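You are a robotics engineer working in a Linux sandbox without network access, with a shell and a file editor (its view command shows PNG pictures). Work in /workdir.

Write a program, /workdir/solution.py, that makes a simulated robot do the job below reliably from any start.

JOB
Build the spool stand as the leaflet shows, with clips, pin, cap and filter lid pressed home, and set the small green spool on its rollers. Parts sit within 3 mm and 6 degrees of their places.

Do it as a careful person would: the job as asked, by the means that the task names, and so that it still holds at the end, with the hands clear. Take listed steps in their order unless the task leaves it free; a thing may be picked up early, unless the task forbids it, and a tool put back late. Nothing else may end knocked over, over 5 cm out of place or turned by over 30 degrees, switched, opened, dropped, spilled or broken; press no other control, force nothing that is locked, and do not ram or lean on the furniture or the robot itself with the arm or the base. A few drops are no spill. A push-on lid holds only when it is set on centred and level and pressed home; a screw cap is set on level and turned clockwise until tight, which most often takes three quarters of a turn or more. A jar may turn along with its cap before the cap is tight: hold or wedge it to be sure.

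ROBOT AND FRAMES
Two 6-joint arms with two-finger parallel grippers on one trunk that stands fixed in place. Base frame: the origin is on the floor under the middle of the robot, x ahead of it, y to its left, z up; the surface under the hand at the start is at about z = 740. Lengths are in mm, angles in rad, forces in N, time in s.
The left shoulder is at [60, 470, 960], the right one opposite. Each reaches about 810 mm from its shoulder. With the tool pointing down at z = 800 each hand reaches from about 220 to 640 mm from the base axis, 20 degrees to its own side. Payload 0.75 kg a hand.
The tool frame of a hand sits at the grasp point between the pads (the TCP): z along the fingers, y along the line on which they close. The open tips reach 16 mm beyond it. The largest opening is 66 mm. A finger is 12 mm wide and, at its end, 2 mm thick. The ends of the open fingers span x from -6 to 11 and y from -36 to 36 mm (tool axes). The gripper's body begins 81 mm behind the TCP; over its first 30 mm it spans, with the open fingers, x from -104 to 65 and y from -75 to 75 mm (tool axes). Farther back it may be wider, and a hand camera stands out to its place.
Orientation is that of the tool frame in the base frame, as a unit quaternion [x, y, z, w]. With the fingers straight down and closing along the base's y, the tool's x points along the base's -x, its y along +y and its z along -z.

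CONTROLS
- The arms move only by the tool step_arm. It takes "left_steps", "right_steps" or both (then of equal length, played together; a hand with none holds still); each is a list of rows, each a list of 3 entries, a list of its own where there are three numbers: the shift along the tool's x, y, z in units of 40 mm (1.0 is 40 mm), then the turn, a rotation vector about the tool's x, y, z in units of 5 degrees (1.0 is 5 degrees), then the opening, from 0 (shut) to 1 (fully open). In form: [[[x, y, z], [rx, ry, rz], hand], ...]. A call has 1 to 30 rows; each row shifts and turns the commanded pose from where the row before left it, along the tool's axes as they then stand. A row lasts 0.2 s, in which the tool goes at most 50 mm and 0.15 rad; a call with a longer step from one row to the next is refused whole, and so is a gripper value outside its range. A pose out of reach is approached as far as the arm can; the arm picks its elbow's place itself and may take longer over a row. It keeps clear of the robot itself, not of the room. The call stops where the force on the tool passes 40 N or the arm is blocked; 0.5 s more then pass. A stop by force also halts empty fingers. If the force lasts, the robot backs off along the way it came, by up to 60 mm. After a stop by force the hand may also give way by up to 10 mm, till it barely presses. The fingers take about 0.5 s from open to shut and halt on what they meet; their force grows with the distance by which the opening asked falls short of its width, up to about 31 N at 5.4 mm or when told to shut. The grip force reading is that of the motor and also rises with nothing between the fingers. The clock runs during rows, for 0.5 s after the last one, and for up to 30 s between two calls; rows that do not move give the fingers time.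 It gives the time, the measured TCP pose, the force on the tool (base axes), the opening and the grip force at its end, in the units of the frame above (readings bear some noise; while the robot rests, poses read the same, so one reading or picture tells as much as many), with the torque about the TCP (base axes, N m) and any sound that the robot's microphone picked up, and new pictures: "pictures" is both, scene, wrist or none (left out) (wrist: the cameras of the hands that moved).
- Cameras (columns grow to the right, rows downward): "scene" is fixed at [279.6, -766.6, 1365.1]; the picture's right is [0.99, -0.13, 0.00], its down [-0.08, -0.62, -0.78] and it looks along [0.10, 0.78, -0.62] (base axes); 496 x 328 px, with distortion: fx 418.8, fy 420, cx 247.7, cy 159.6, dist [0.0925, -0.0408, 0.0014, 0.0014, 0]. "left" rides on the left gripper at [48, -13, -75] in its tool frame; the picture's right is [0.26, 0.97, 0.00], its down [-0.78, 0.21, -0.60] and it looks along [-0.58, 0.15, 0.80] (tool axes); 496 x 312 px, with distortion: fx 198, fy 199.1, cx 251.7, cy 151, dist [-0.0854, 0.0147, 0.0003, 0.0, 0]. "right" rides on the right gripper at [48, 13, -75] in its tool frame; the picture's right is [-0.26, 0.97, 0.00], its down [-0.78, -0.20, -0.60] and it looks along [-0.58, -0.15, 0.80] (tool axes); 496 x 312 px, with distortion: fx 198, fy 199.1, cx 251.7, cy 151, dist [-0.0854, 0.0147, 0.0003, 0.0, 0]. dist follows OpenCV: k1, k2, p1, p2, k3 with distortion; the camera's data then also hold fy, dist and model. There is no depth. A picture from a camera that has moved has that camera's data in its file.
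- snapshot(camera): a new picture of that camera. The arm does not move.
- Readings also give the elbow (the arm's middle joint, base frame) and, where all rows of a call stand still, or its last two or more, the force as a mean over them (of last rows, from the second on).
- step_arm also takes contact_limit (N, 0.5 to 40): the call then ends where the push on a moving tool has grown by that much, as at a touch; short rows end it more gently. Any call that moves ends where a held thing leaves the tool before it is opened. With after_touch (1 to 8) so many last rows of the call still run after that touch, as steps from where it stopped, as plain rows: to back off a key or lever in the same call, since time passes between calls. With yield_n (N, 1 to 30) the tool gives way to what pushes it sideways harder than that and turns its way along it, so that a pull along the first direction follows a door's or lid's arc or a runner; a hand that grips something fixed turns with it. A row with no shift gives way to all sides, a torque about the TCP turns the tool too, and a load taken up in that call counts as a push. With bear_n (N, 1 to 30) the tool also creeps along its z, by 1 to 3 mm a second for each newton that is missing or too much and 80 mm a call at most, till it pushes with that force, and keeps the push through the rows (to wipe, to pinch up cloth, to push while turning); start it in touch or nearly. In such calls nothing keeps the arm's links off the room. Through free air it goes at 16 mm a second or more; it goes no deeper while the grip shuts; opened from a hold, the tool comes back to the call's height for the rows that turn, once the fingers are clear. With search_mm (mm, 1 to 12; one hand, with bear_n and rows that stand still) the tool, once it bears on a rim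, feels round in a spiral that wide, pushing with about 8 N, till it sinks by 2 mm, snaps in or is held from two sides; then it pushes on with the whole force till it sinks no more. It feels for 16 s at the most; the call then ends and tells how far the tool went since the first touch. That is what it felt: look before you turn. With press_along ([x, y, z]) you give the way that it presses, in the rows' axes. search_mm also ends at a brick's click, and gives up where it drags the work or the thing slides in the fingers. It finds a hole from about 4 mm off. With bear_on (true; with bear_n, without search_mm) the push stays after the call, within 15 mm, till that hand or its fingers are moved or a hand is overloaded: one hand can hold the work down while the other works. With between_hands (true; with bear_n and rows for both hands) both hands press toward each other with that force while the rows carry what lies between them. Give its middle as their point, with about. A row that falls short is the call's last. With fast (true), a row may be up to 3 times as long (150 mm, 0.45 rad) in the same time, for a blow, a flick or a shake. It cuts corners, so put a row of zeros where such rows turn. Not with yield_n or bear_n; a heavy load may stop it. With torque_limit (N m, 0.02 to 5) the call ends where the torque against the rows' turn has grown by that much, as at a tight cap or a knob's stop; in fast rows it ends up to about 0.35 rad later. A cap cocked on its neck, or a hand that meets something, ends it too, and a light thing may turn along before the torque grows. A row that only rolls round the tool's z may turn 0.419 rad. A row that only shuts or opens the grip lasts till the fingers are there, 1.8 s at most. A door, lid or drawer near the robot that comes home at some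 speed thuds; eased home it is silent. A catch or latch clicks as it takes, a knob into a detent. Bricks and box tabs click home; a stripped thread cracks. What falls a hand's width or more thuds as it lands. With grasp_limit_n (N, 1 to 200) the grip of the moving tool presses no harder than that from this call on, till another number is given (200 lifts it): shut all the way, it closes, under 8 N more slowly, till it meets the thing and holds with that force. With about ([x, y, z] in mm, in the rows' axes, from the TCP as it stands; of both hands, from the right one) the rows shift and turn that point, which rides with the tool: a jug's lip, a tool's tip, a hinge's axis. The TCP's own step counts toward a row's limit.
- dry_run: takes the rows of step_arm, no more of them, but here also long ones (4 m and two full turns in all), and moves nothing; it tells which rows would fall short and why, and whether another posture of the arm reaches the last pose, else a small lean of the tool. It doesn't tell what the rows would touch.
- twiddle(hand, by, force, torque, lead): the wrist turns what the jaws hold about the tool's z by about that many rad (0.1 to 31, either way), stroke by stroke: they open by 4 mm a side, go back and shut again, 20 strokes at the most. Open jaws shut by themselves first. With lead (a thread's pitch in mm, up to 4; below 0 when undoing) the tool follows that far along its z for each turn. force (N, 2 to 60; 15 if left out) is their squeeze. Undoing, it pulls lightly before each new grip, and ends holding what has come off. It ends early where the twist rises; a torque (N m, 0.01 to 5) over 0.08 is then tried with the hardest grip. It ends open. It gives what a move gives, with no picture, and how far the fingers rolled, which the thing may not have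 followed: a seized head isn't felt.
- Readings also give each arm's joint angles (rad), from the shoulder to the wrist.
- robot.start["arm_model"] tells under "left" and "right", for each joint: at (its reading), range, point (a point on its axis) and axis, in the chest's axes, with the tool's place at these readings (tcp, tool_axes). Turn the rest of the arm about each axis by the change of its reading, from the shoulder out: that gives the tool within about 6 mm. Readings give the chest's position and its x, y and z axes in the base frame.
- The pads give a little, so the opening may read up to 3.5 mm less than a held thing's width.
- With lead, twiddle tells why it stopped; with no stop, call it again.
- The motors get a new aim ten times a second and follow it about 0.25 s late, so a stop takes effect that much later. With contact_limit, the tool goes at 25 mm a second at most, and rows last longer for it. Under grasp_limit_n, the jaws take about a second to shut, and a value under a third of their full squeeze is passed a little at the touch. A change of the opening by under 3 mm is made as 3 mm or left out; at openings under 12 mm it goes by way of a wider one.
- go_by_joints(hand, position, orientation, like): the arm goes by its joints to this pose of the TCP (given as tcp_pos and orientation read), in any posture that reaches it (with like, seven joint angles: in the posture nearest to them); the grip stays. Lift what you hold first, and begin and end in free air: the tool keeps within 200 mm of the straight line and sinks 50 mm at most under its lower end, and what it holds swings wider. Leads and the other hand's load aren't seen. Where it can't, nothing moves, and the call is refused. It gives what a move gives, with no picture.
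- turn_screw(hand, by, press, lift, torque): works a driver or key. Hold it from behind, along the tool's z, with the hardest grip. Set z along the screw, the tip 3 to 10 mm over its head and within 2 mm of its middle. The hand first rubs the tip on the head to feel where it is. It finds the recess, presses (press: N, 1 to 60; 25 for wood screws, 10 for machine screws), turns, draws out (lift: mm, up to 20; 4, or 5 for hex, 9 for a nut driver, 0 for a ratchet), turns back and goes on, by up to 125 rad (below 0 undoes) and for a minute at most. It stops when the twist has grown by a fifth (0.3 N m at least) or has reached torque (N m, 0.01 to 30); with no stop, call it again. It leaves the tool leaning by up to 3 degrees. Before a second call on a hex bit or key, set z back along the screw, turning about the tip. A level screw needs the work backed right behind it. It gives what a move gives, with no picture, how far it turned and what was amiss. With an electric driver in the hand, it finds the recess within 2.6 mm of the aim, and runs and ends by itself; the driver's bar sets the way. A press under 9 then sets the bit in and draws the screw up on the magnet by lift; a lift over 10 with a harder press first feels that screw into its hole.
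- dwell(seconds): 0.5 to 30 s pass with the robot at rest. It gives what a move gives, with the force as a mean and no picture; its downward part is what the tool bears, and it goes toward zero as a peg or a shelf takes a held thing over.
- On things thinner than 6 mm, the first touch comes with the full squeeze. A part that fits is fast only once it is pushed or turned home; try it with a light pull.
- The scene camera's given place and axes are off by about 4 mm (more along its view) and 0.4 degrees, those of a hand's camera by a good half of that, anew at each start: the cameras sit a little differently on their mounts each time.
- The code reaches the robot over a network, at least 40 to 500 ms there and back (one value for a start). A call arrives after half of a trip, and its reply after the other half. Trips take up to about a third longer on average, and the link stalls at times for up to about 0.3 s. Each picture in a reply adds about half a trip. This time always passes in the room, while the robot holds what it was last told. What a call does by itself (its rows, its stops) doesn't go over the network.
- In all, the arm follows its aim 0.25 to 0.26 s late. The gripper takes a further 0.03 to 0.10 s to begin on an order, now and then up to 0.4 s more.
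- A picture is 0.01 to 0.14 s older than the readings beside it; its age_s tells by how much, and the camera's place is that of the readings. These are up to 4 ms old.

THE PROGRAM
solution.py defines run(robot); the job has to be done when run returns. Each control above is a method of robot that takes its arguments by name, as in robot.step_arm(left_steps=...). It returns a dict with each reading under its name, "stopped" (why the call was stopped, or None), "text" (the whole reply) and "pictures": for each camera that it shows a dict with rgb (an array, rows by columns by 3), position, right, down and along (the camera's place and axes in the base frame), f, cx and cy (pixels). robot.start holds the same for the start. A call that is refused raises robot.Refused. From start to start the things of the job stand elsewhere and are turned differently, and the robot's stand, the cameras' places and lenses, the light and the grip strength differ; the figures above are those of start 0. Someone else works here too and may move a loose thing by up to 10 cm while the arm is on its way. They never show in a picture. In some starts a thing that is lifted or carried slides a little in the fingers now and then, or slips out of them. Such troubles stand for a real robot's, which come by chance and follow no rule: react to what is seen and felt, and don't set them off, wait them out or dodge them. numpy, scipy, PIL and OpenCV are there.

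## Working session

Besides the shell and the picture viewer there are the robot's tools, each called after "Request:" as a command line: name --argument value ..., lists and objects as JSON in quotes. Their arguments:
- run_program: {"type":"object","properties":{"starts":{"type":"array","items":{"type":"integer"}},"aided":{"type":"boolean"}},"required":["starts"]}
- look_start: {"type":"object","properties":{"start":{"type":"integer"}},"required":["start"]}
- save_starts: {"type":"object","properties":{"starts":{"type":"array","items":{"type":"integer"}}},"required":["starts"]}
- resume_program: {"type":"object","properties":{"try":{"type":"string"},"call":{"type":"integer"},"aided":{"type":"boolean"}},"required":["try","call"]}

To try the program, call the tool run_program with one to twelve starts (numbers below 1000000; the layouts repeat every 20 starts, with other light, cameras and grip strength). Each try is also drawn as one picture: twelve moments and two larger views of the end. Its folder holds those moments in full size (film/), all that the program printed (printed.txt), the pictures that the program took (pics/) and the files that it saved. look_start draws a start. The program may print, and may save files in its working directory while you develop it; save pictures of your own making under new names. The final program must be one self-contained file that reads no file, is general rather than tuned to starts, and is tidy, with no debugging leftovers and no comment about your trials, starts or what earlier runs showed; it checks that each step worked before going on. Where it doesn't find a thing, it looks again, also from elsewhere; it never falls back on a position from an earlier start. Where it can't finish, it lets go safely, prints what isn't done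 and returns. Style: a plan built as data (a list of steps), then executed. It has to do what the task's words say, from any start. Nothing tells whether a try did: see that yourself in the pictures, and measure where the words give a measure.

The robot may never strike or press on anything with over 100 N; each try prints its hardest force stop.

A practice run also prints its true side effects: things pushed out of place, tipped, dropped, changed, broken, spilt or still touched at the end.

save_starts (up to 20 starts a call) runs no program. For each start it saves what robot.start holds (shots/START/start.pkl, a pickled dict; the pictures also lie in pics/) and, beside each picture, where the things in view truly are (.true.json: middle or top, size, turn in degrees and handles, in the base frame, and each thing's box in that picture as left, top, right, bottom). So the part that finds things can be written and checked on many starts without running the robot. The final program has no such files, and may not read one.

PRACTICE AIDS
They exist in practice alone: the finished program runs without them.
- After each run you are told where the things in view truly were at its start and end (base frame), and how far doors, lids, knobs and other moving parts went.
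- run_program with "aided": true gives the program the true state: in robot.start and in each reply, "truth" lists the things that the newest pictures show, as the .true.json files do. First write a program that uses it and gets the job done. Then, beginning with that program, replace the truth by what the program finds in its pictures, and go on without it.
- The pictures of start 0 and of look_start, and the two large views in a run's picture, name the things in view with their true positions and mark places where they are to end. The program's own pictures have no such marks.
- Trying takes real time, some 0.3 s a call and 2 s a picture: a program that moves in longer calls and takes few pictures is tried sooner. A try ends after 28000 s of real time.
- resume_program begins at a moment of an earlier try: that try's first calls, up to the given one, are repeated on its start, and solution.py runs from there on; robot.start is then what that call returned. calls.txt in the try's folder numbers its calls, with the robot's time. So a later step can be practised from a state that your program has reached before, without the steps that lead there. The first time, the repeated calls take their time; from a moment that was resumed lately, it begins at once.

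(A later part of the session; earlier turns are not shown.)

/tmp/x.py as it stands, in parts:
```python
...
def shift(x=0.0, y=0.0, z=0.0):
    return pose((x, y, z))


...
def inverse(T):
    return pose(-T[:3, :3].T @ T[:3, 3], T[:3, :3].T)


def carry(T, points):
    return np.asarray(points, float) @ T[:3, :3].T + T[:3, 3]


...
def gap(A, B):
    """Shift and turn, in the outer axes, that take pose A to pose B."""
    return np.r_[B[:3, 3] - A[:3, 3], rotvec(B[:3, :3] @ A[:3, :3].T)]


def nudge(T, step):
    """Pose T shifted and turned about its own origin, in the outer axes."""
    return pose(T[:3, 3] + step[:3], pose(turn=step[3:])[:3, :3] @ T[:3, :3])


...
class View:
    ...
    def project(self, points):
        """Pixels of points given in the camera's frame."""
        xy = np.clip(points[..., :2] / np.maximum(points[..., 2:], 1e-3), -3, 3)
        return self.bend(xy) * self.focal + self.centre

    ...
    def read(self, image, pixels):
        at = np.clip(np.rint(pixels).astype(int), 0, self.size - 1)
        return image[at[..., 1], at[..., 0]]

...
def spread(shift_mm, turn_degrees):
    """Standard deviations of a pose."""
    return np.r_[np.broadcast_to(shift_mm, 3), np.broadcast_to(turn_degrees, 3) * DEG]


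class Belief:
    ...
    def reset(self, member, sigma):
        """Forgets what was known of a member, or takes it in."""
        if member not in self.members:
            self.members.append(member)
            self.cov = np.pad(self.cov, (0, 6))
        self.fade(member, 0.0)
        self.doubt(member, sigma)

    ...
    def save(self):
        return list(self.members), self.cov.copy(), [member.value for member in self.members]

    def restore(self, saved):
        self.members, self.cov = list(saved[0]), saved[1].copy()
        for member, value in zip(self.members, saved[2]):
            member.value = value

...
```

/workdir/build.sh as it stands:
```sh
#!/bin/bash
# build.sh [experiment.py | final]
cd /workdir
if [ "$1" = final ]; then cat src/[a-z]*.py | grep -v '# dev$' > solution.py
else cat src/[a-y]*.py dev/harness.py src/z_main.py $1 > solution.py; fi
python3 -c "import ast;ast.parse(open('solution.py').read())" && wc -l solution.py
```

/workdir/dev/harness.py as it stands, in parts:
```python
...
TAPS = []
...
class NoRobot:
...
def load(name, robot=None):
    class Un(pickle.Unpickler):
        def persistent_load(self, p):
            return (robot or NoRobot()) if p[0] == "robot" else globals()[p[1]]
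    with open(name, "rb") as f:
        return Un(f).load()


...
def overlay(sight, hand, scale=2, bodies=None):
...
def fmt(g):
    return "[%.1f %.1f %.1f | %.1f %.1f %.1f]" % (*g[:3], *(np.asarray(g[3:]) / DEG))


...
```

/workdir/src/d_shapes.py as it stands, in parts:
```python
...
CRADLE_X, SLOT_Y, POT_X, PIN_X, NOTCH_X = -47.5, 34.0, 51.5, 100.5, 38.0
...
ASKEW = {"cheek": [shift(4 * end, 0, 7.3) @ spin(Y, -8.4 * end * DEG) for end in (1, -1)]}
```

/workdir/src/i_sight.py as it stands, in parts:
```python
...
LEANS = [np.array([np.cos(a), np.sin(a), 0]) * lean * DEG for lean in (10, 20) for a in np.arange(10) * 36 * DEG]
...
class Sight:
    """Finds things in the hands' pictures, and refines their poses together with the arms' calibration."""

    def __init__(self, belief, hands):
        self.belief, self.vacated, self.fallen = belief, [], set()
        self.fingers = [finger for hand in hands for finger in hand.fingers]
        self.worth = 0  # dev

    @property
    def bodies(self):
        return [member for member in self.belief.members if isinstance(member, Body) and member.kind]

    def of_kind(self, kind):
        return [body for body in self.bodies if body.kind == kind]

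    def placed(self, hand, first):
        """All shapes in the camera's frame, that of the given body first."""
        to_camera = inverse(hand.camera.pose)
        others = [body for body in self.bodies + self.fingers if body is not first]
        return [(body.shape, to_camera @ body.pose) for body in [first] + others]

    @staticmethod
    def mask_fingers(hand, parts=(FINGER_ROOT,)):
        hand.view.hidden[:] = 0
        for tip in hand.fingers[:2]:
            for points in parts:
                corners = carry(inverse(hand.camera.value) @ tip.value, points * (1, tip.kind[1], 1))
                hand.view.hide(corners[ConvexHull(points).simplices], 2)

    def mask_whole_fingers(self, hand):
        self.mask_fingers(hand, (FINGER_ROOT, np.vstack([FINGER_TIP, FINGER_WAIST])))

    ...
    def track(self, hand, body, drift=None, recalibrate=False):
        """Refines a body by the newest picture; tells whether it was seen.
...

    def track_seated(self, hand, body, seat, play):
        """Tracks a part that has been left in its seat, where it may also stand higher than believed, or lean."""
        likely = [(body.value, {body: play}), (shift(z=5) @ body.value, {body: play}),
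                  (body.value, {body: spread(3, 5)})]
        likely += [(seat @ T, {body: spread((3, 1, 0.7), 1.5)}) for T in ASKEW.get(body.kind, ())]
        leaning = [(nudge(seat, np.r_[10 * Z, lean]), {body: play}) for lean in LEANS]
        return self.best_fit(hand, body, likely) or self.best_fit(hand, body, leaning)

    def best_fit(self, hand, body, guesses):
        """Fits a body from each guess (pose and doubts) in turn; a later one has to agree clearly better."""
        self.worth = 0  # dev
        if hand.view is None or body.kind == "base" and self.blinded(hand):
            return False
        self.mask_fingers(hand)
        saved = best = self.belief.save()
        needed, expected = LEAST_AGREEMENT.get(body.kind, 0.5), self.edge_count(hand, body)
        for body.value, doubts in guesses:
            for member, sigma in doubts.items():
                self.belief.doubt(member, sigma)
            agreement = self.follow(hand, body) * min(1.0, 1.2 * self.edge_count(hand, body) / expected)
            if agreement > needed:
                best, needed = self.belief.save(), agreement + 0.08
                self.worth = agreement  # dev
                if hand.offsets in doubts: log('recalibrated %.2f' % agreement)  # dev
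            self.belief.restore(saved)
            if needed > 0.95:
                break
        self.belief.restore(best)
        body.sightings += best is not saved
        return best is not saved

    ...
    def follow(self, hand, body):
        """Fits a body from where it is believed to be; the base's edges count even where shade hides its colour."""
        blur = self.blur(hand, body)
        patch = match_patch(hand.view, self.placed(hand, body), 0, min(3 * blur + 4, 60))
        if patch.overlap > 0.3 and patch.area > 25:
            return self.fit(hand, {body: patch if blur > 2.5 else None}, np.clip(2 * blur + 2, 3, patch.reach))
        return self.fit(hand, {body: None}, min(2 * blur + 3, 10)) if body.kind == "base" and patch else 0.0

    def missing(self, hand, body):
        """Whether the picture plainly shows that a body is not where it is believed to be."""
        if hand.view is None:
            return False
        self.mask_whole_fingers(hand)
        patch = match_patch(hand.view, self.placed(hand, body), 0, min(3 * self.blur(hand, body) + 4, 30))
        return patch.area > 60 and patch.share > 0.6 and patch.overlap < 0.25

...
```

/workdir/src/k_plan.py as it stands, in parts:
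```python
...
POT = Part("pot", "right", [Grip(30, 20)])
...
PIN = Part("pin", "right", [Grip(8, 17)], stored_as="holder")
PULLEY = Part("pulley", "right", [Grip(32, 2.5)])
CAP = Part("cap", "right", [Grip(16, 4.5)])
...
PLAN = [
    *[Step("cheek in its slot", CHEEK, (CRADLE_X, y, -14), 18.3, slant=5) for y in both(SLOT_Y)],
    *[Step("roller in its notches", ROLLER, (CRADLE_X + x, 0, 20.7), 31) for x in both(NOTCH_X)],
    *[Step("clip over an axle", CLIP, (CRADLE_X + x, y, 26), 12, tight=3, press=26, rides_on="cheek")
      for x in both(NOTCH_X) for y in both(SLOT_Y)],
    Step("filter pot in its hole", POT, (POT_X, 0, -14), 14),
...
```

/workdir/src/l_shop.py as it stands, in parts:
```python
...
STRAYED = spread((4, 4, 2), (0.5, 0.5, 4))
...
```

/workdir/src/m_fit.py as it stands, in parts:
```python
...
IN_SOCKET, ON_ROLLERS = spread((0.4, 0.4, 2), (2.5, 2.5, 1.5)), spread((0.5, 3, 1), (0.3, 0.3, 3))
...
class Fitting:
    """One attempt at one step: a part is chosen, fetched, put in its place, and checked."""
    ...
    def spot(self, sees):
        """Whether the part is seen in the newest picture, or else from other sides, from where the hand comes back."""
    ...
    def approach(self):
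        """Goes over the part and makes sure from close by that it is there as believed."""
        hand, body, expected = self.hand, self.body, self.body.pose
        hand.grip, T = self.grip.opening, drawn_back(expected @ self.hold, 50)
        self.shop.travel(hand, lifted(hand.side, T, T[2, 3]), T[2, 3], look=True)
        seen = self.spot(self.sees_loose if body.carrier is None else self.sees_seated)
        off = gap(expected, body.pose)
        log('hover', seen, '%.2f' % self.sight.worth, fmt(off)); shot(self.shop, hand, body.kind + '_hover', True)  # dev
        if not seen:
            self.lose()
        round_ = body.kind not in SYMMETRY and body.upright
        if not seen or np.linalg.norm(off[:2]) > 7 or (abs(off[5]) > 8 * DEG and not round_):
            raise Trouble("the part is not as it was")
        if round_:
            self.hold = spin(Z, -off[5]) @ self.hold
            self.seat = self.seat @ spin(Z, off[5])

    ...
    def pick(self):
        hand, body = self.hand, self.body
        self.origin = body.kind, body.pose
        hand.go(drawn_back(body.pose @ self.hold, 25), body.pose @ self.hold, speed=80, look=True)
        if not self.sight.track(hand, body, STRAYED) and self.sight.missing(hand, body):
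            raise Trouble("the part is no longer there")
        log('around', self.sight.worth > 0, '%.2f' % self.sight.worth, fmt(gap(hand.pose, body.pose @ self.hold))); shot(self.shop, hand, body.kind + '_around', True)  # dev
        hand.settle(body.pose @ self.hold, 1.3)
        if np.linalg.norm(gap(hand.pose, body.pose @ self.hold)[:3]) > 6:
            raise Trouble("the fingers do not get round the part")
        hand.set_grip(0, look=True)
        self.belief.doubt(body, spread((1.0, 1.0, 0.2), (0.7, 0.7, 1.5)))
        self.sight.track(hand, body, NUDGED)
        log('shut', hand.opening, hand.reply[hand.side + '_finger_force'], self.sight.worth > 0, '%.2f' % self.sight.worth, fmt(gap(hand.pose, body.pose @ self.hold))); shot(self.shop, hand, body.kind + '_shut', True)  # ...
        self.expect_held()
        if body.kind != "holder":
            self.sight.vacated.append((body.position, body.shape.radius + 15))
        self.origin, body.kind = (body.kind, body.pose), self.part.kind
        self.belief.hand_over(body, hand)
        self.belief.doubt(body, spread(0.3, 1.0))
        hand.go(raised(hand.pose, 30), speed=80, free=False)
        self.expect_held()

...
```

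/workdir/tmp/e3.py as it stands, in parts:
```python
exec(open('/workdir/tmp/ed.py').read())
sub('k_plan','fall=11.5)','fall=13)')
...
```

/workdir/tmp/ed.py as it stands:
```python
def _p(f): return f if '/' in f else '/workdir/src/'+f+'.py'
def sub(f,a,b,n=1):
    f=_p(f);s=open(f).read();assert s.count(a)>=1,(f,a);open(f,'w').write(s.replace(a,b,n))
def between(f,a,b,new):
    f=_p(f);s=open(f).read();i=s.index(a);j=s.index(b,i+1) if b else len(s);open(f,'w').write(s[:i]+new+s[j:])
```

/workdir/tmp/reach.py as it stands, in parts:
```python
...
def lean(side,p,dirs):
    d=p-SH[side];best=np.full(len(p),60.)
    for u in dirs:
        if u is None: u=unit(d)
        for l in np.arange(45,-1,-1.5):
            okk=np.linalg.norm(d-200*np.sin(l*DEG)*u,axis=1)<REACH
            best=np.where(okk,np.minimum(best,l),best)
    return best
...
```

View /workdir/tmp/m1.png

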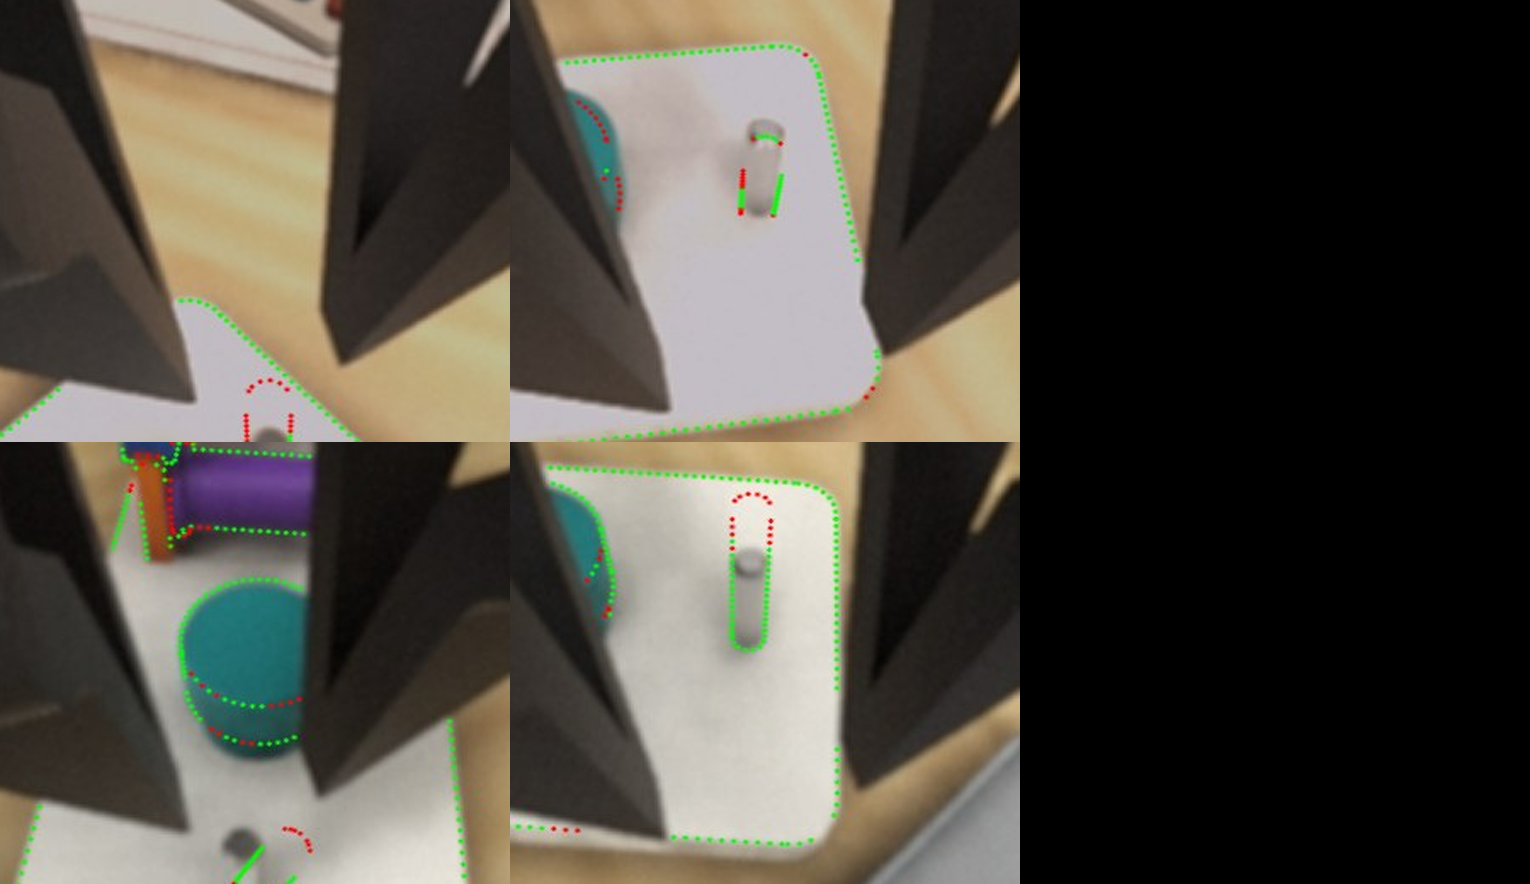

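```bash
cd /workdir && cat > tmp/pin.py <<'E'
import sys,glob,pickle,os,re
os.environ['OMP_NUM_THREADS']=os.environ['OPENBLAS_NUM_THREADS']='1'
exec(''.join(open(f).read() for f in sorted(glob.glob('/workdir/src/[a-y]*.py'))+['/workdir/dev/harness.py','/workdir/src/z_main.py']))
cv2.setNumThreads(1)
rows=[]
for f in sys.argv[1:]:
    shop=load(f);TAPS[:]=[NoRobot()];hand=shop.hands[shop.working]
    pin=[b for b in shop.sight.bodies if b.kind=='pin'][0]
    px=hand.view.project(carry(inverse(hand.camera.pose)@shop.base.pose,np.array([PIN_X,0,12.])))
    c=((hand.view.size-1-px)*4).astype(int)
    def crop(bodies):
        im=cv2.copyMakeBorder(overlay(shop.sight,hand,4,bodies),200,200,200,200,0)
        return im[c[1]+200-170:c[1]+200+170,c[0]+200-130:c[0]+200+130]
    row=[crop([]),crop([pin])]
    print(f,fmt(gap(shift(PIN_X,0,-14),pin.value)))
    for z in (6.5,11.5,3):
        saved=shop.belief.save(); pin.value=shift(PIN_X,0,-14+z); shop.belief.reset(pin,IN_SOCKET)
        shop.sight.mask_fingers(hand)
        blur=shop.sight.blur(hand,pin)
        a=shop.sight.follow(hand,pin)
        print('  ',z,'blur %.1f agree %.2f'%(blur,a),fmt(gap(shift(PIN_X,0,-14),pin.value)))
        row.append(crop([pin])); shop.belief.restore(saved)
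    rows.append(np.hstack(row))
cv2.imwrite('/workdir/tmp/m1.png',np.vstack(rows))
E
python3 tmp/pin.py runs/085_start630/v0255_pin_left.pkl runs/085_start628/v0301_pin_left.pkl runs/085_start628/v0343_pin_left.pkl; grep -h -A1 -E "(press 14|search)" runs/08[45]*/printed.txt | grep -B1 -E " left " | grep " left " | grep -v snapped | wc -l; for d in runs/08[345]*; do awk '/== pin/{p=1} /== pulley/{p=0} p&&/ left /{print FILENAME,$0}' $d/printed.txt; done | cut -c6-120
```

```text
runs/085_start630/v0255_pin_left.pkl [0.2 0.1 10.1 | -5.9 9.0 39.9]
   6.5 blur 2.2 agree 0.00 [0.0 0.0 6.5 | 0.0 0.0 0.0]
   11.5 blur 2.3 agree 0.53 [0.0 0.1 12.1 | -0.3 -0.1 0.0]
   3 blur 2.2 agree 0.00 [0.0 0.0 3.0 | 0.0 0.0 0.0]
runs/085_start628/v0301_pin_left.pkl [-0.1 0.1 10.5 | 3.6 19.6 178.9]
   6.5 blur 2.1 agree 0.50 [0.0 -0.3 6.2 | 0.6 0.2 0.0]
   11.5 blur 2.2 agree 0.20 [0.0 -0.2 11.1 | -0.7 -0.5 -0.0]
   3 blur 2.1 agree 0.51 [-0.1 -0.3 3.3 | -0.0 -1.5 0.0]
runs/085_start628/v0343_pin_left.pkl [0.0 -0.1 5.9 | -1.8 -1.9 159.9]
   6.5 blur 2.3 agree 0.86 [0.1 -0.1 5.8 | 0.9 -1.5 0.0]
   11.5 blur 2.3 agree 0.73 [0.0 -0.0 11.6 | -0.2 -1.2 -0.0]
   3 blur 2.2 agree 0.89 [0.1 -0.0 3.5 | -0.8 -0.7 0.0]
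24
083_start601/printed.txt 225 left True 0.97 [0.3 0.2 0.0 | -0.1 0.8 0.1] snapped
083_start605/printed.txt 333 left True 0.84 [0.2 0.4 5.2 | 1.2 -0.4 0.1] 
083_start605/printed.txt 344 left True 0.87 [0.0 -0.1 -0.2 | 0.9 -0.3 0.0] snapped
083_start609/printed.txt 242 left True 0.91 [0.2 -0.1 -0.2 | -0.3 0.1 -0.0] snapped
083_start612/printed.txt 236 left True 0.91 [-0.2 0.3 -0.0 | 1.1 1.1 0.0] snapped
083_start613/printed.txt 257 left True 0.96 [-0.0 0.1 6.5 | -0.2 0.0 -0.0] 
083_start613/printed.txt 269 left True 0.83 [0.1 -0.1 0.1 | -0.0 0.7 -0.0] snapped
083_start614/printed.txt 271 left True 0.97 [0.3 0.1 0.4 | -0.0 0.5 -0.1] snapped
083_start615/printed.txt 250 left True 0.97 [0.5 0.1 -0.1 | -0.4 -1.0 0.1] snapped
083_start617/printed.txt 263 left True 1.00 [0.1 0.2 0.2 | 0.0 -0.1 0.0] snapped
084_start601/printed.txt 230 left True 0.97 [0.2 -0.1 -0.1 | 0.1 -0.2 -0.0] snapped
084_start605/printed.txt 249 left True 0.97 [0.1 0.0 -0.3 | 0.3 -0.0 -0.1] snapped
084_start609/printed.txt 245 left True 0.62 [-0.0 -0.1 9.6 | -6.9 -16.5 -0.1] snapped
084_start612/printed.txt 251 left True 1.00 [0.1 0.2 11.7 | 1.5 -0.3 -0.0] 
084_start612/printed.txt 262 left True 0.79 [0.2 -0.1 5.1 | -0.1 0.8 -0.0] snapped
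084_start613/printed.txt 239 left True 0.85 [0.5 -0.1 0.3 | -1.2 0.1 -0.1] snapped
084_start614/printed.txt 273 left True 0.97 [0.3 -0.1 6.1 | -0.4 -0.5 -0.0] 
084_start614/printed.txt 284 left True 0.77 [0.2 -0.2 -0.4 | 0.5 0.2 -0.0] snapped
084_start615/printed.txt 241 left True 0.97 [0.2 -0.3 6.2 | -0.8 -0.7 0.0] 
084_start615/printed.txt 254 left True 0.90 [0.2 -0.1 -0.4 | 0.4 0.1 0.0] snapped
084_start617/printed.txt 237 left True 0.94 [-0.0 -0.0 -0.0 | -0.5 0.9 0.0] snapped
085_start620/printed.txt 274 left True 0.95 [0.3 0.1 6.8 | -0.3 0.3 -0.0] 
085_start620/printed.txt 283 left True 0.93 [0.1 -0.1 -0.2 | 0.4 0.2 -0.0] snapped
085_start621/printed.txt 260 left True 0.92 [0.4 -0.3 6.8 | -1.2 0.1 -0.0] 
085_start621/printed.txt 271 left True 0.96 [0.1 -0.1 -0.3 | 0.4 -0.2 -0.0] snapped
085_start622/printed.txt 239 left True 0.60 [-0.6 -0.2 -0.2 | -0.1 0.4 0.0] snapped
085_start623/printed.txt 250 left True 0.80 [0.2 -0.4 5.8 | -1.1 -1.0 0.0] 
085_start623/printed.txt 262 left True 1.00 [-0.1 -0.0 0.1 | 0.2 -0.1 -0.0] snapped
085_start624/printed.txt 268 left True 0.83 [0.2 0.4 11.9 | -0.4 0.2 0.0] 
085_start624/printed.txt 276 left True 0.88 [0.2 0.1 5.4 | -1.1 0.4 0.0] snapped
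085_start625/printed.txt 265 left True 0.90 [0.2 0.2 6.5 | -0.3 0.1 -0.0] 
085_start625/printed.txt 276 left True 0.93 [0.0 -0.0 -0.4 | 0.5 -0.7 -0.0] snapped
085_start626/printed.txt 237 left True 0.84 [0.2 0.1 0.7 | -0.9 0.7 -0.0] snapped
085_start627/printed.txt 243 left True 0.97 [-0.2 0.0 0.4 | -0.3 0.8 -0.1] snapped
085_start628/printed.txt 301 left True 0.67 [-0.1 0.1 10.5 | -12.5 2.3 -0.0] 
085_start628/printed.txt 343 left True 0.86 [0.0 -0.1 5.9 | 1.1 -1.5 0.0] 
085_start628/printed.txt 357 left True 0.86 [0.2 -0.3 0.1 | 0.7 -0.2 -0.0] snapped
085_start629/printed.txt 280 left True 0.71 [0.4 -0.1 11.5 | 0.4 0.1 0.0] 
085_start629/printed.txt 294 left True 0.67 [0.0 0.1 10.7 | -5.0 9.7 0.1] snapped
085_start630/printed.txt 255 left True 0.63 [0.2 0.1 10.1 | -8.4 6.3 -0.0] 
085_start631/printed.txt 295 left True 0.93 [0.1 0.1 6.7 | -0.2 0.0 -0.0] 
085_start631/printed.txt 306 left True 0.96 [0.3 -0.2 -0.4 | 0.6 -1.0 -0.0] snapped
```

View /workdir/tmp/m1.png

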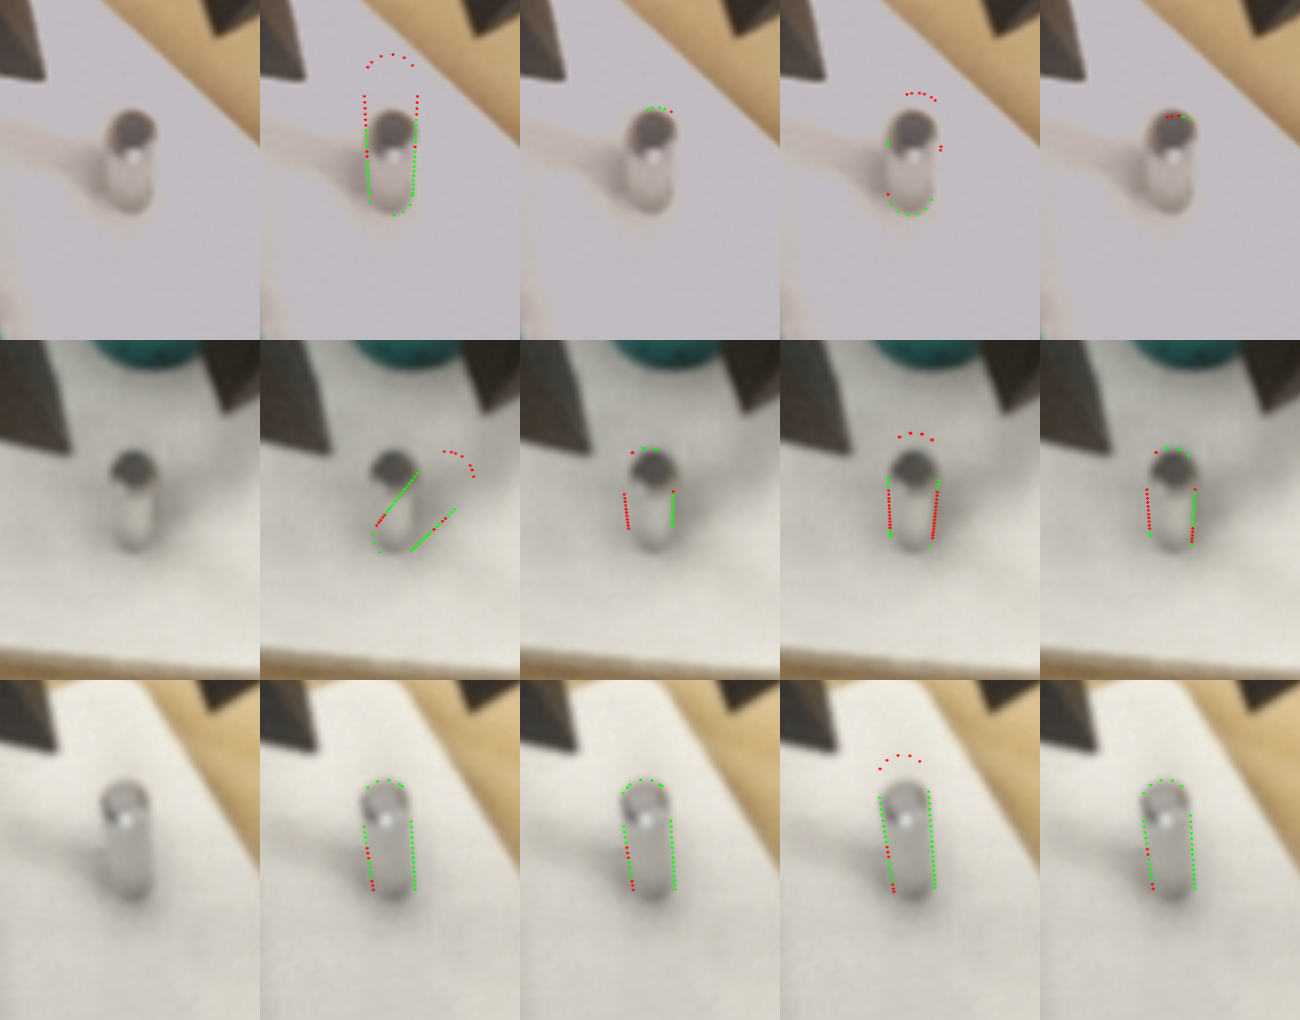

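```bash
cd /workdir && python3 - <<'E'
exec(open('/workdir/tmp/ed.py').read())
between('i_sight','    def track_seated(self','    def best_fit(self','''    def track_seated(self, hand, body, seat, play):
        """Tracks a part that has been left in its seat, where it may also stand higher than believed, or lean."""
        likely = [(body.value, {body: play}), (shift(z=5) @ body.value, {body: play})]
        if body.faint:
            return self.best_fit(hand, body, likely)
        likely += [(body.value, {body: spread(3, 5)})]
        likely += [(seat @ T, {body: spread((3, 1, 0.7), 1.5)}) for T in ASKEW.get(body.kind, ())]
        leaning = [(nudge(seat, np.r_[10 * Z, lean]), {body: play}) for lean in LEANS]
        return self.best_fit(hand, body, likely) or self.best_fit(hand, body, leaning)

''')
sub('i_sight','''        if hand.view is None:
            return False
        self.mask_whole_fingers(hand)
        patch =''','''        if hand.view is None or body.faint:
            return False
        self.mask_whole_fingers(hand)
        patch =''')
sub('g_belief','''    @property
    def shape(self):
''','''    @property
    def faint(self):
        """Whether this is the pin in its hole: steel barely shows against the base, so only touch can rule it out."""
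        return self.kind == "pin" and isinstance(self.carrier, Body)

    @property
    def shape(self):
''')
sub('m_fit','''        seen = self.spot(self.sees_loose if body.carrier is None else self.sees_seated)
''','''        seen = self.spot(self.sees_loose if body.carrier is None else self.sees_seated) or body.faint
''')
sub('m_fit','''        if not self.sight.track(hand, body, STRAYED) and self.sight.missing(hand, body):
''','''        if not (body.faint or self.sight.track(hand, body, STRAYED)) and self.sight.missing(hand, body):
''')
E
grep -n "missing(" src/*.py; sed -n '/def check/,/^class/p' src/m_fit.py | head -12
```

```text
src/i_sight.py:172:    def missing(self, hand, body):
src/l_shop.py:185:                if not self.sight.track(hand, body, drift) and self.sight.missing(hand, body):
src/m_fit.py:131:        if not (body.faint or self.sight.track(hand, body, STRAYED)) and self.sight.missing(hand, body):
    def check(self):
        """Makes sure that the part sits in its place; from then on it counts as part of the stand."""
        hand, body, step = self.hand, self.body, self.step
        if step.press and not hand.snapped:
            raise Trouble("the part has not snapped home")
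        if not hand.snapped and self.unseen:
            self.lose()
            raise Trouble("the part is not to be seen in its place")
        if not hand.snapped and self.height() > 3:
            raise Trouble("the part stands proud of its place")
        ends = (body.value - self.seat)[1, 3] + np.array(both(0.75 * NOTCH_X)) * body.value[0, 1]
        if step.within and np.abs(ends).max() > step.within + 0.08 * self.attempt:
```

```bash
cd /workdir && python3 - <<'E'
exec(open('/workdir/tmp/ed.py').read())
sub('i_sight','''        if hand.view is None or body.faint:
            return False
        self.mask_whole_fingers(hand)
''','''        if hand.view is None:
            return False
        self.mask_whole_fingers(hand)
''')
E
cat > tmp/x_pin.py <<'E'



_tamp, _press = Fitting.tamp, Fitting.press
PLAN[:] = [s for s in PLAN if s.part in (POT, PIN, PULLEY, CAP)]


def tamp(self):
    if self.part is not PIN or self.attempt > 2: _tamp(self)


def press(self):
    return False if self.part is PIN and self.attempt < 3 else _press(self)


Fitting.tamp, Fitting.press = tamp, press
E
./build.sh tmp/x_pin.py
```

```text
2460 solution.py
```

Request:
run_program --starts '[630,628,629,609,622]' --aided true

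```text
start 630: the program ran to its end; ended at 641 s after 269 calls; force stops 0; side effects: none; picture: runs/086_start630/film.png
truly, at the start (base frame, mm): spool stand base middle [416.0, 19.0, 750.0], turned 26.0 degrees; side cheek middle [348.0, 370.0, 770.0], turned -95.0 degrees; spool roller middle [359.0, 280.0, 758.0], turned -95.0 degrees; side cheek middle [407.0, 364.0, 770.0], turned -95.0 degrees; spool roller middle [354.0, 225.0, 758.0], turned -95.0 degrees; filter pot middle [394.0, -228.0, 761.0], turned -77.0 degrees; filter wad middle [410.0, -296.0, 759.0], turned -77.0 degrees; guide pulley middle [483.0, -279.0, 751.0], turned -77.0 degrees; small green spool middle [487.0, 303.0, 814.0], turned -95.0 degrees; axle clip middle [320.0, -240.0, 756.0], turned -77.0 degrees; axle clip middle [333.0, -294.0, 756.0], turned -77.0 degrees; axle clip middle [345.0, -347.0, 756.0], turned -77.0 degrees; axle clip middle [358.0, -401.0, 756.0], turned -77.0 degrees; filter lid middle [428.0, -369.0, 752.0], turned -77.0 degrees; pulley pin middle [467.0, -210.0, 764.0], turned -77.0 degrees; pin cap middle [501.0, -352.0, 751.0], turned -77.0 degrees
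truly, at the end (base frame, mm): spool stand base middle [379.0, -30.0, 750.0], turned -28.0 degrees; side cheek middle [348.0, 370.0, 770.0], turned -95.0 degrees; spool roller middle [359.0, 280.0, 758.0], turned -95.0 degrees; side cheek middle [407.0, 364.0, 770.0], turned -95.0 degrees; spool roller middle [354.0, 225.0, 758.0], turned -95.0 degrees; filter pot middle [424.0, -54.0, 763.0], turned -65.0 degrees; filter wad middle [409.0, -296.0, 759.0], turned -76.0 degrees; guide pulley middle [467.0, -78.0, 767.0], turned -42.0 degrees; small green spool middle [487.0, 303.0, 814.0], turned -95.0 degrees; axle clip middle [319.0, -241.0, 756.0], turned -76.0 degrees; axle clip middle [332.0, -295.0, 756.0], turned -76.0 degrees; axle clip middle [345.0, -348.0, 756.0], turned -76.0 degrees; axle clip middle [357.0, -401.0, 756.0], turned -76.0 degrees; filter lid middle [427.0, -369.0, 752.0], turned -76.0 degrees; pin cap middle [467.0, -78.0, 783.0], turned -47.0 degrees; spool stand parts tray middle [427.0, 307.0, 746.0], turned -95.0 degrees

start 628: the program ran to its end; ended at 379 s after 159 calls; force stops 0; side effects: none; picture: runs/086_start628/film.png
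truly, at the start (base frame, mm): spool stand base middle [447.0, 13.0, 750.0], turned 153.0 degrees; side cheek middle [360.0, 336.0, 770.0], turned -80.0 degrees; spool roller middle [396.0, 252.0, 758.0], turned -80.0 degrees; side cheek middle [419.0, 346.0, 770.0], turned -80.0 degrees; spool roller middle [406.0, 197.0, 758.0], turned -80.0 degrees; filter pot middle [433.0, -193.0, 761.0], turned -82.0 degrees; filter wad middle [442.0, -263.0, 759.0], turned -82.0 degrees; guide pulley middle [517.0, -253.0, 751.0], turned -82.0 degrees; small green spool middle [513.0, 309.0, 814.0], turned -80.0 degrees; axle clip middle [358.0, -198.0, 756.0], turned -82.0 degrees; axle clip middle [365.0, -253.0, 756.0], turned -82.0 degrees; axle clip middle [373.0, -307.0, 756.0], turned -82.0 degrees; axle clip middle [380.0, -362.0, 756.0], turned -82.0 degrees; filter lid middle [453.0, -337.0, 752.0], turned -82.0 degrees; pulley pin middle [507.0, -183.0, 764.0], turned -82.0 degrees; pin cap middle [527.0, -327.0, 751.0], turned -82.0 degrees
truly, at the end (base frame, mm): spool stand base middle [417.0, -20.0, 750.0], turned -37.0 degrees; side cheek middle [360.0, 336.0, 770.0], turned -80.0 degrees; spool roller middle [396.0, 252.0, 758.0], turned -80.0 degrees; side cheek middle [419.0, 346.0, 770.0], turned -80.0 degrees; spool roller middle [406.0, 197.0, 758.0], turned -80.0 degrees; filter pot middle [458.0, -50.0, 763.0], turned -77.0 degrees; filter wad middle [442.0, -263.0, 759.0], turned -82.0 degrees; guide pulley middle [497.0, -80.0, 767.0], turned 39.0 degrees; small green spool middle [513.0, 309.0, 814.0], turned -80.0 degrees; axle clip middle [357.0, -199.0, 756.0], turned -82.0 degrees; axle clip middle [365.0, -253.0, 756.0], turned -82.0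 degrees; axle clip middle [373.0, -308.0, 756.0], turned -82.0 degrees; axle clip middle [380.0, -362.0, 756.0], turned -82.0 degrees; filter lid middle [452.0, -337.0, 752.0], turned -82.0 degrees; pin cap middle [497.0, -81.0, 783.0], turned -83.0 degrees; spool stand parts tray middle [454.0, 297.0, 746.0], turned -80.0 degrees

start 629: the program ran to its end; ended at 414 s after 167 calls; force stops 0; side effects: none; picture: runs/086_start629/film.png
truly, at the start (base frame, mm): spool stand base middle [422.0, 25.0, 750.0], turned 23.0 degrees; side cheek middle [312.0, 371.0, 770.0], turned -88.0 degrees; spool roller middle [334.0, 282.0, 758.0], turned -88.0 degrees; side cheek middle [372.0, 372.0, 770.0], turned -88.0 degrees; spool roller middle [336.0, 227.0, 758.0], turned -88.0 degrees; filter pot middle [395.0, -167.0, 761.0], turned -92.0 degrees; filter wad middle [393.0, -237.0, 759.0], turned -92.0 degrees; guide pulley middle [468.0, -239.0, 751.0], turned -92.0 degrees; small green spool middle [458.0, 321.0, 814.0], turned -88.0 degrees; axle clip middle [320.0, -159.0, 756.0], turned -92.0 degrees; axle clip middle [318.0, -214.0, 756.0], turned -92.0 degrees; axle clip middle [317.0, -269.0, 756.0], turned -92.0 degrees; axle clip middle [315.0, -324.0, 756.0], turned -92.0 degrees; filter lid middle [390.0, -312.0, 752.0], turned -92.0 degrees; pulley pin middle [470.0, -169.0, 764.0], turned -92.0 degrees; pin cap middle [465.0, -314.0, 751.0], turned -92.0 degrees
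truly, at the end (base frame, mm): spool stand base middle [382.0, -28.0, 750.0], turned -24.0 degrees; side cheek middle [312.0, 371.0, 770.0], turned -88.0 degrees; spool roller middle [334.0, 282.0, 758.0], turned -88.0 degrees; side cheek middle [372.0, 372.0, 770.0], turned -88.0 degrees; spool roller middle [336.0, 227.0, 758.0], turned -88.0 degrees; filter pot middle [429.0, -48.0, 763.0], turned -77.0 degrees; filter wad middle [392.0, -237.0, 759.0], turned -92.0 degrees; guide pulley middle [474.0, -68.0, 767.0], turned -75.0 degrees; small green spool middle [458.0, 321.0, 814.0], turned -88.0 degrees; axle clip middle [320.0, -159.0, 756.0], turned -92.0 degrees; axle clip middle [318.0, -214.0, 756.0], turned -92.0 degrees; axle clip middle [316.0, -269.0, 756.0], turned -92.0 degrees; axle clip middle [314.0, -324.0, 756.0], turned -92.0 degrees; filter lid middle [390.0, -312.0, 752.0], turned -92.0 degrees; pin cap middle [474.0, -68.0, 783.0], turned -76.0 degrees; spool stand parts tray middle [398.0, 318.0, 746.0], turned -88.0 degrees

start 609: the program ran to its end; ended at 332 s after 140 calls; force stops 0; side effects: none; picture: runs/086_start609/film.png
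truly, at the start (base frame, mm): spool stand base middle [422.0, 25.0, 750.0], turned 23.0 degrees; side cheek middle [312.0, 371.0, 770.0], turned -88.0 degrees; spool roller middle [334.0, 282.0, 758.0], turned -88.0 degrees; side cheek middle [372.0, 372.0, 770.0], turned -88.0 degrees; spool roller middle [336.0, 227.0, 758.0], turned -88.0 degrees; filter pot middle [395.0, -167.0, 761.0], turned -92.0 degrees; filter wad middle [393.0, -237.0, 759.0], turned -92.0 degrees; guide pulley middle [468.0, -239.0, 751.0], turned -92.0 degrees; small green spool middle [458.0, 321.0, 814.0], turned -88.0 degrees; axle clip middle [320.0, -159.0, 756.0], turned -92.0 degrees; axle clip middle [318.0, -214.0, 756.0], turned -92.0 degrees; axle clip middle [317.0, -269.0, 756.0], turned -92.0 degrees; axle clip middle [315.0, -324.0, 756.0], turned -92.0 degrees; filter lid middle [390.0, -312.0, 752.0], turned -92.0 degrees; pulley pin middle [470.0, -169.0, 764.0], turned -92.0 degrees; pin cap middle [465.0, -314.0, 751.0], turned -92.0 degrees
truly, at the end (base frame, mm): spool stand base middle [375.0, -28.0, 750.0], turned -23.0 degrees; spool roller middle [336.0, 227.0, 758.0], turned -88.0 degrees; filter pot middle [423.0, -49.0, 763.0], turned -75.0 degrees; filter wad middle [392.0, -237.0, 759.0], turned -92.0 degrees; guide pulley middle [468.0, -67.0, 767.0], turned -72.0 degrees; small green spool middle [458.0, 321.0, 814.0], turned -88.0 degrees; axle clip middle [320.0, -159.0, 756.0], turned -92.0 degrees; axle clip middle [318.0, -214.0, 756.0], turned -92.0 degrees; axle clip middle [316.0, -269.0, 756.0], turned -92.0 degrees; axle clip middle [314.0, -324.0, 756.0], turned -92.0 degrees; filter lid middle [390.0, -312.0, 752.0], turned -92.0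 degrees; pin cap middle [468.0, -67.0, 783.0], turned -75.0 degrees; spool stand parts tray middle [398.0, 318.0, 746.0], turned -88.0 degrees; spool stand fittings tray middle [397.0, -247.0, 748.0], turned -92.0 degrees

start 622: the program ran to its end; ended at 547 s after 220 calls; force stops 0; side effects: none; picture: runs/086_start622/film.png
truly, at the start (base frame, mm): spool stand base middle [427.0, 53.0, 750.0], turned 108.0 degrees; side cheek middle [290.0, 416.0, 770.0], turned -85.0 degrees; spool roller middle [317.0, 329.0, 758.0], turned -85.0 degrees; side cheek middle [350.0, 421.0, 770.0], turned -85.0 degrees; spool roller middle [322.0, 274.0, 758.0], turned -85.0 degrees; filter pot middle [350.0, -186.0, 761.0], turned -94.0 degrees; filter wad middle [345.0, -256.0, 759.0], turned -94.0 degrees; guide pulley middle [420.0, -261.0, 751.0], turned -94.0 degrees; small green spool middle [439.0, 375.0, 814.0], turned -85.0 degrees; axle clip middle [275.0, -177.0, 756.0], turned -94.0 degrees; axle clip middle [272.0, -231.0, 756.0], turned -94.0 degrees; axle clip middle [268.0, -286.0, 756.0], turned -94.0 degrees; axle clip middle [265.0, -341.0, 756.0], turned -94.0 degrees; filter lid middle [341.0, -331.0, 752.0], turned -94.0 degrees; pulley pin middle [425.0, -191.0, 764.0], turned -94.0 degrees; pin cap middle [415.0, -336.0, 751.0], turned -94.0 degrees
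truly, at the end (base frame, mm): spool stand base middle [332.0, -1.0, 750.0], turned -18.0 degrees; side cheek middle [290.0, 416.0, 770.0], turned -85.0 degrees; spool roller middle [317.0, 329.0, 758.0], turned -85.0 degrees; side cheek middle [350.0, 421.0, 770.0], turned -85.0 degrees; spool roller middle [322.0, 274.0, 758.0], turned -85.0 degrees; filter pot middle [381.0, -16.0, 763.0], turned -73.0 degrees; filter wad middle [344.0, -257.0, 759.0], turned -94.0 degrees; guide pulley middle [428.0, -32.0, 767.0], turned -92.0 degrees; small green spool middle [439.0, 375.0, 814.0], turned -85.0 degrees; axle clip middle [274.0, -178.0, 756.0], turned -94.0 degrees; axle clip middle [270.0, -232.0, 756.0], turned -94.0 degrees; axle clip middle [267.0, -287.0, 756.0], turned -94.0 degrees; axle clip middle [263.0, -342.0, 756.0], turned -94.0 degrees; filter lid middle [339.0, -332.0, 752.0], turned -94.0 degrees; pin cap middle [428.0, -32.0, 783.0], turned -70.0 degrees; spool stand parts tray middle [379.0, 368.0, 746.0], turned -85.0 degrees
```

```bash
cd /workdir && python3 tmp/sum.py 086 | cut -c1-300; grep -A75 "== pin in" runs/086_start630/printed.txt | sed -n 12,75p | cut -c1-140
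```

```text
## 086_start609
   16 things
   31:filter(r18,0/0).tt 47:pin(r44,0/0).tst 
   !pin in its hole, attempt 1: the part has not snapped home
   67:pin(r52,1/0).ts 
   !pin in its hole, attempt 2: the part has not snapped home
   87:pin(r53,3/5).tsp 102:pulley(r49,0/0).tstt 120:cap(r21,0/0).tpp
## 086_start622
   16 things
   35:filter(r18,0/0).tt 51:pin(r46,0/0).ts 
   ! 66 ease [0.4 -0.6 7.2 | 0.1 -0.1 0.3] [-2.1 -2.2 -0.8]
  .ts 
   !pin in its hole, attempt 1: the part has not snapped home
   83:pin(r47,5/5)S.ts 
   ! 99 ease [-1.2 -2.7 17.9 | -0.0 -0.1 -0.2] [ 5.   6.6 -4.6]
  .<4,4,4>tstt 
   !113 ease [1.1 1.1 12.7 | 0.6 -0.1 0.0] [ 3.6  5.7 -7. ]
  .<8,3,11>ts 
   !122 ease [-0.4 -1.5 8.0 | -0.8 0.6 1.8] [-3.4 -6.4 -7.7]
  ?0.<8,-3,14>ts 
   !131 ease [4.2 0.3 24.5 | 0.7 -0.2 0.1] [ 5.6  7.1 -5. ]
  .<10,-1,18>ts 
   !140 ease [3.6 3.7 24.1 | 1.0 -1.2 0.1] [ 0.   0.9 -7. ]
  .<14,3,22>ts 
   !pin in its hole, attempt 2: the part has not snapped home
   155:pin(r54,1/0).tsppTppp 183:pulley(r49,0/0).tstt 203:cap(r22,0/0).tpp
## 086_start628
   16 things
   47:filter(r24,5/5).tt 62:pin(r50,0/0).ts 
   !pin in its hole, attempt 1: the part has not snapped home
   82:pin(r53,4/5) 
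   ! 84 spot True
  .tstt 
   !pin in its hole, attempt 2: the part has not snapped home
   101:pin(r58,4/5).tspp 120:pulley(r54,0/0).tstt 138:cap(r26,5/5).tpp
## 086_start629
   16 things
   36:filter(r18,0/0).tt 51:pin(r46,0/0).ts 
   ! 63 ease [-0.1 -0.9 6.6 | 0.6 -0.1 3.6] [-4.6 -4.9 -4.3]
  .ts 
   ! 77 spot True
   !pin in its hole, attempt 1: the part has not snapped home
   79:pin(r54,5/5).tst 
   !pin in its hole, attempt 2: the part has not snapped home
   96:pin(r53,3/5).<-2,-5,-1>tsppTpp 129:pulley(r50,0/0).ts 146:cap(r23,0/0).tp
## 086_start630
   16 things
   33:filter(r18,0/0).ttt 50:pin(r45,0/0).ts 
   ! 64 ease [0.1 0.1 7.0 | 0.2 0.0 0.4] [-4.1 -6.6 -6.2]
  .ts 
   ! 74 ease [3.5 3.9 19.3 | 0.6 -0.3 -0.3] [-3.5 -3.4 -4. ]
  .ts 
   ! 84 ease [-0.2 1.7 20.0 | 0.3 -0.4 -0.5] [ 8.8  7.5 -2.9]
  .ts 
   !pin in its hole, attempt 1: the part has not snapped home
   99:pin(r48,4/5)S.ts 
   !115 ease [6.1 6.0 21.1 | 0.8 -1.2 0.3] [ 7.7  6.1 -5. ]
  .<3,4,-2>ts 
   !124 ease [-2.0 0.9 20.1 | 1.0 -1.0 0.5] [ 4.6  5.  -4.7]
  .ts 
   !134 ease [-0.4 -0.6 5.1 | -0.5 0.0 0.1] [-2.3 -3.8 -7.8]
  .ts 
   !pin in its hole, attempt 2: the part has not snapped home
   149:pin(r47,1/0).<2,-4,-2>ts 
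   !164 ease [3.3 1.7 14.3 | 0.3 -0.3 -0.5] [-2.3 -3.6 -4. ]
  .<11,-5,26>.<10,-5,27>tspp 
   !179 ease [-1.6 -2.4 6.9 | -0.6 0.8 -0.1] [  5.7   5.3 -10.9]
  ?0.<7,-8,22>ts 
   !188 ease [5.0 5.3 26.2 | 0.2 -0.3 -0.5] [ 0.5  0.  -4.9]
  .<9,-7,27>ts 
   !197 ease [-2.2 -1.4 17.8 | 0.4 -0.2 0.2] [ 3.3  4.1 -5.6]
  .<4,-4,12>.<7,-4,18>ts 
   !209 ease [3.9 4.5 26.3 | 1.0 -0.7 -0.3] [-0.9 -0.3 -5.9]
  .<9,-4,22>tsppTpp 236:pulley(r46,0/0).tstt 252:cap(r20,0/0).<0,3,7>.<0,4,8>tpp
 67 seat 1.00 [-2.0 -2.7 37.5 | -0.4 0.5 -0.1]
 67 load 0.89 [0.3 -0.0 0.6 | 0.3 -0.7 0.3]
 68 seat 0.99 [0.2 -1.2 20.7 | -0.2 0.1 0.1]
 70 aim [0.3 0.2 19.2 | -0.0 0.0 -0.2]
 71 try 10.5 [1.9 1.8 13.1 | 0.4 -0.3 0.0] [4.3 4.8 6.3] 
 73 search False 10.5 [1.2 1.3 12.0 | 0.2 0.0 -0.6] [ 0.3 -0.2  7.5] 
 74 ease [3.5 3.9 19.3 | 0.6 -0.3 -0.3] [-3.5 -3.4 -4. ] 
 77 seat 1.00 [-0.1 -0.5 45.5 | 0.1 -0.0 0.0]
 77 load 0.86 [-1.3 -0.1 -0.3 | 0.3 -3.5 0.4]
 78 seat 1.00 [-0.5 0.4 26.9 | 0.6 -0.4 -0.1]
 80 aim [0.4 0.7 20.4 | 0.2 -0.1 -0.0]
 81 try 10.5 [-1.7 -1.4 12.4 | -0.3 0.4 -0.0] [-11.8 -12.   10.2] 
 83 search False 10.5 [-4.2 -3.1 11.3 | -0.4 0.4 -0.7] [-14.1 -14.    7.8] 
 84 ease [-0.2 1.7 20.0 | 0.3 -0.4 -0.5] [ 8.8  7.5 -2.9] 
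 87 seat 1.00 [-5.2 -4.5 43.6 | -0.4 0.2 -0.1]
 87 load 0.91 [-1.1 -0.1 -1.0 | 0.2 -2.5 0.3]
 88 seat 1.00 [3.9 4.1 19.9 | 0.5 -0.4 0.1]
 90 aim [0.5 0.8 20.1 | 0.4 -0.2 -0.0]
 91 try 10.5 [1.4 0.5 10.8 | -0.2 0.1 0.0] [-0.7 -0.9  5.7] 
 93 search True 10.5 [1.0 0.6 2.3 | 0.9 -1.4 -0.1] [-4.4 -4.1 -0.4] 
 96 left True 0.71 [0.2 0.1 11.2 | -0.8 0.7 -0.0] 
pin in its hole, attempt 1: the part has not snapped home
 99 == pin in its hole right price 48 lean 4/5
100 hover True 0.65 [0.1 -0.0 -0.2 | -1.1 1.6 0.0]
101 around True 0.65 [3.3 3.3 5.9 | 0.9 -0.8 0.0]
105 shut 6.7 33.1 False 0.00 [-0.7 -0.4 -0.5 | -0.3 0.2 -0.1]
107 seat 0.99 [-1.3 2.8 42.6 | -0.1 0.1 0.5]
107 load 0.92 [1.5 0.3 3.3 | -0.3 -3.6 0.2]
108 seat 1.00 [-0.1 -3.7 19.3 | -0.5 0.3 -0.4]
111 aim [-0.6 0.4 19.5 | 0.3 -0.0 0.0]
112 try 10.5 [2.7 3.4 17.8 | 1.0 -0.8 0.0] [-7.1 -5.8  6.4] 
114 search False 10.5 [4.0 5.0 16.2 | 0.5 -0.7 0.7] [-14.1 -12.6   7.1] 
115 ease [6.1 6.0 21.1 | 0.8 -1.2 0.3] [ 7.7  6.1 -5. ] 
118 seat 1.00 [1.4 2.1 50.8 | 0.4 -0.5 0.2]
118 load 0.93 [2.9 0.1 4.2 | 0.6 -2.1 0.3]
119 seat 1.00 [-0.1 0.8 18.8 | -0.2 0.2 0.1]
120 aim [0.2 -0.7 19.6 | 0.1 -0.1 0.0]
121 try 10.5 [2.8 1.8 15.4 | 0.5 -0.5 -0.1] [-11.9 -11.    6.6] 
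123 search False 10.5 [0.3 1.2 13.4 | 1.1 -1.4 1.0] [7.1 6.5 4.7] 
124 ease [-2.0 0.9 20.1 | 1.0 -1.0 0.5] [ 4.6  5.  -4.7] 
127 seat 1.00 [-0.7 0.8 43.8 | 0.0 0.1 0.2]
127 load 0.98 [1.0 -0.1 3.3 | 0.7 -4.7 0.4]
128 seat 1.00 [-2.2 -0.2 22.1 | 0.0 0.1 0.2]
130 aim [0.3 -0.7 20.7 | -0.2 0.3 -0.0]
131 try 10.5 [0.1 0.0 11.4 | 0.0 -0.3 0.0] [3.2 1.4 3.8] 
133 search False 10.5 [-0.5 -0.4 3.8 | -0.5 0.0 0.5] [-14.  -14.1   7.7] 
134 ease [-0.4 -0.6 5.1 | -0.5 0.0 0.1] [-2.3 -3.8 -7.8] 
137 seat 1.00 [-0.6 -1.5 41.0 | 0.1 -0.1 0.3]
137 load 1.00 [0.9 -0.1 3.4 | 0.7 -4.8 0.4]
138 seat 1.00 [3.6 2.8 23.6 | 0.3 -0.3 0.2]
140 aim [0.8 0.4 19.8 | -0.1 0.0 -0.1]
141 try 10.5 [1.0 0.7 13.7 | 0.1 -0.0 -0.1] [8.8 8.6 9.9] 
143 search True 10.5 [0.5 -0.2 5.8 | -0.1 0.1 -0.1] [-5.6 -5.3 -0.8] 
146 left True 1.00 [0.1 0.1 11.6 | 1.1 -1.2 -0.0] 
pin in its hole, attempt 2: the part has not snapped home
149 == pin in its hole right price 47 lean 1/0
150 hover True 0.70 [0.2 -0.1 0.6 | 1.7 -0.4 -0.0]
151 around True 0.70 [-0.3 1.7 2.9 | 0.2 -0.2 0.1]
156 shut 6.7 32.5 True 0.64 [0.2 3.0 2.5 | 0.5 -0.6 -0.3]
158 seat 1.00 [1.6 2.5 47.7 | 0.4 -0.6 0.6]
158 load 0.93 [1.6 0.9 -4.3 | 1.2 -2.4 0.8]
159 seat 1.00 [-0.6 1.7 23.3 | -0.2 -0.3 0.2]
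160 aim [1.0 2.5 23.0 | 0.7 -0.2 -0.1]
161 try 10.5 [5.0 5.2 21.4 | 1.3 -1.0 -0.2] [ 3.7  2.6 13.2] 
```

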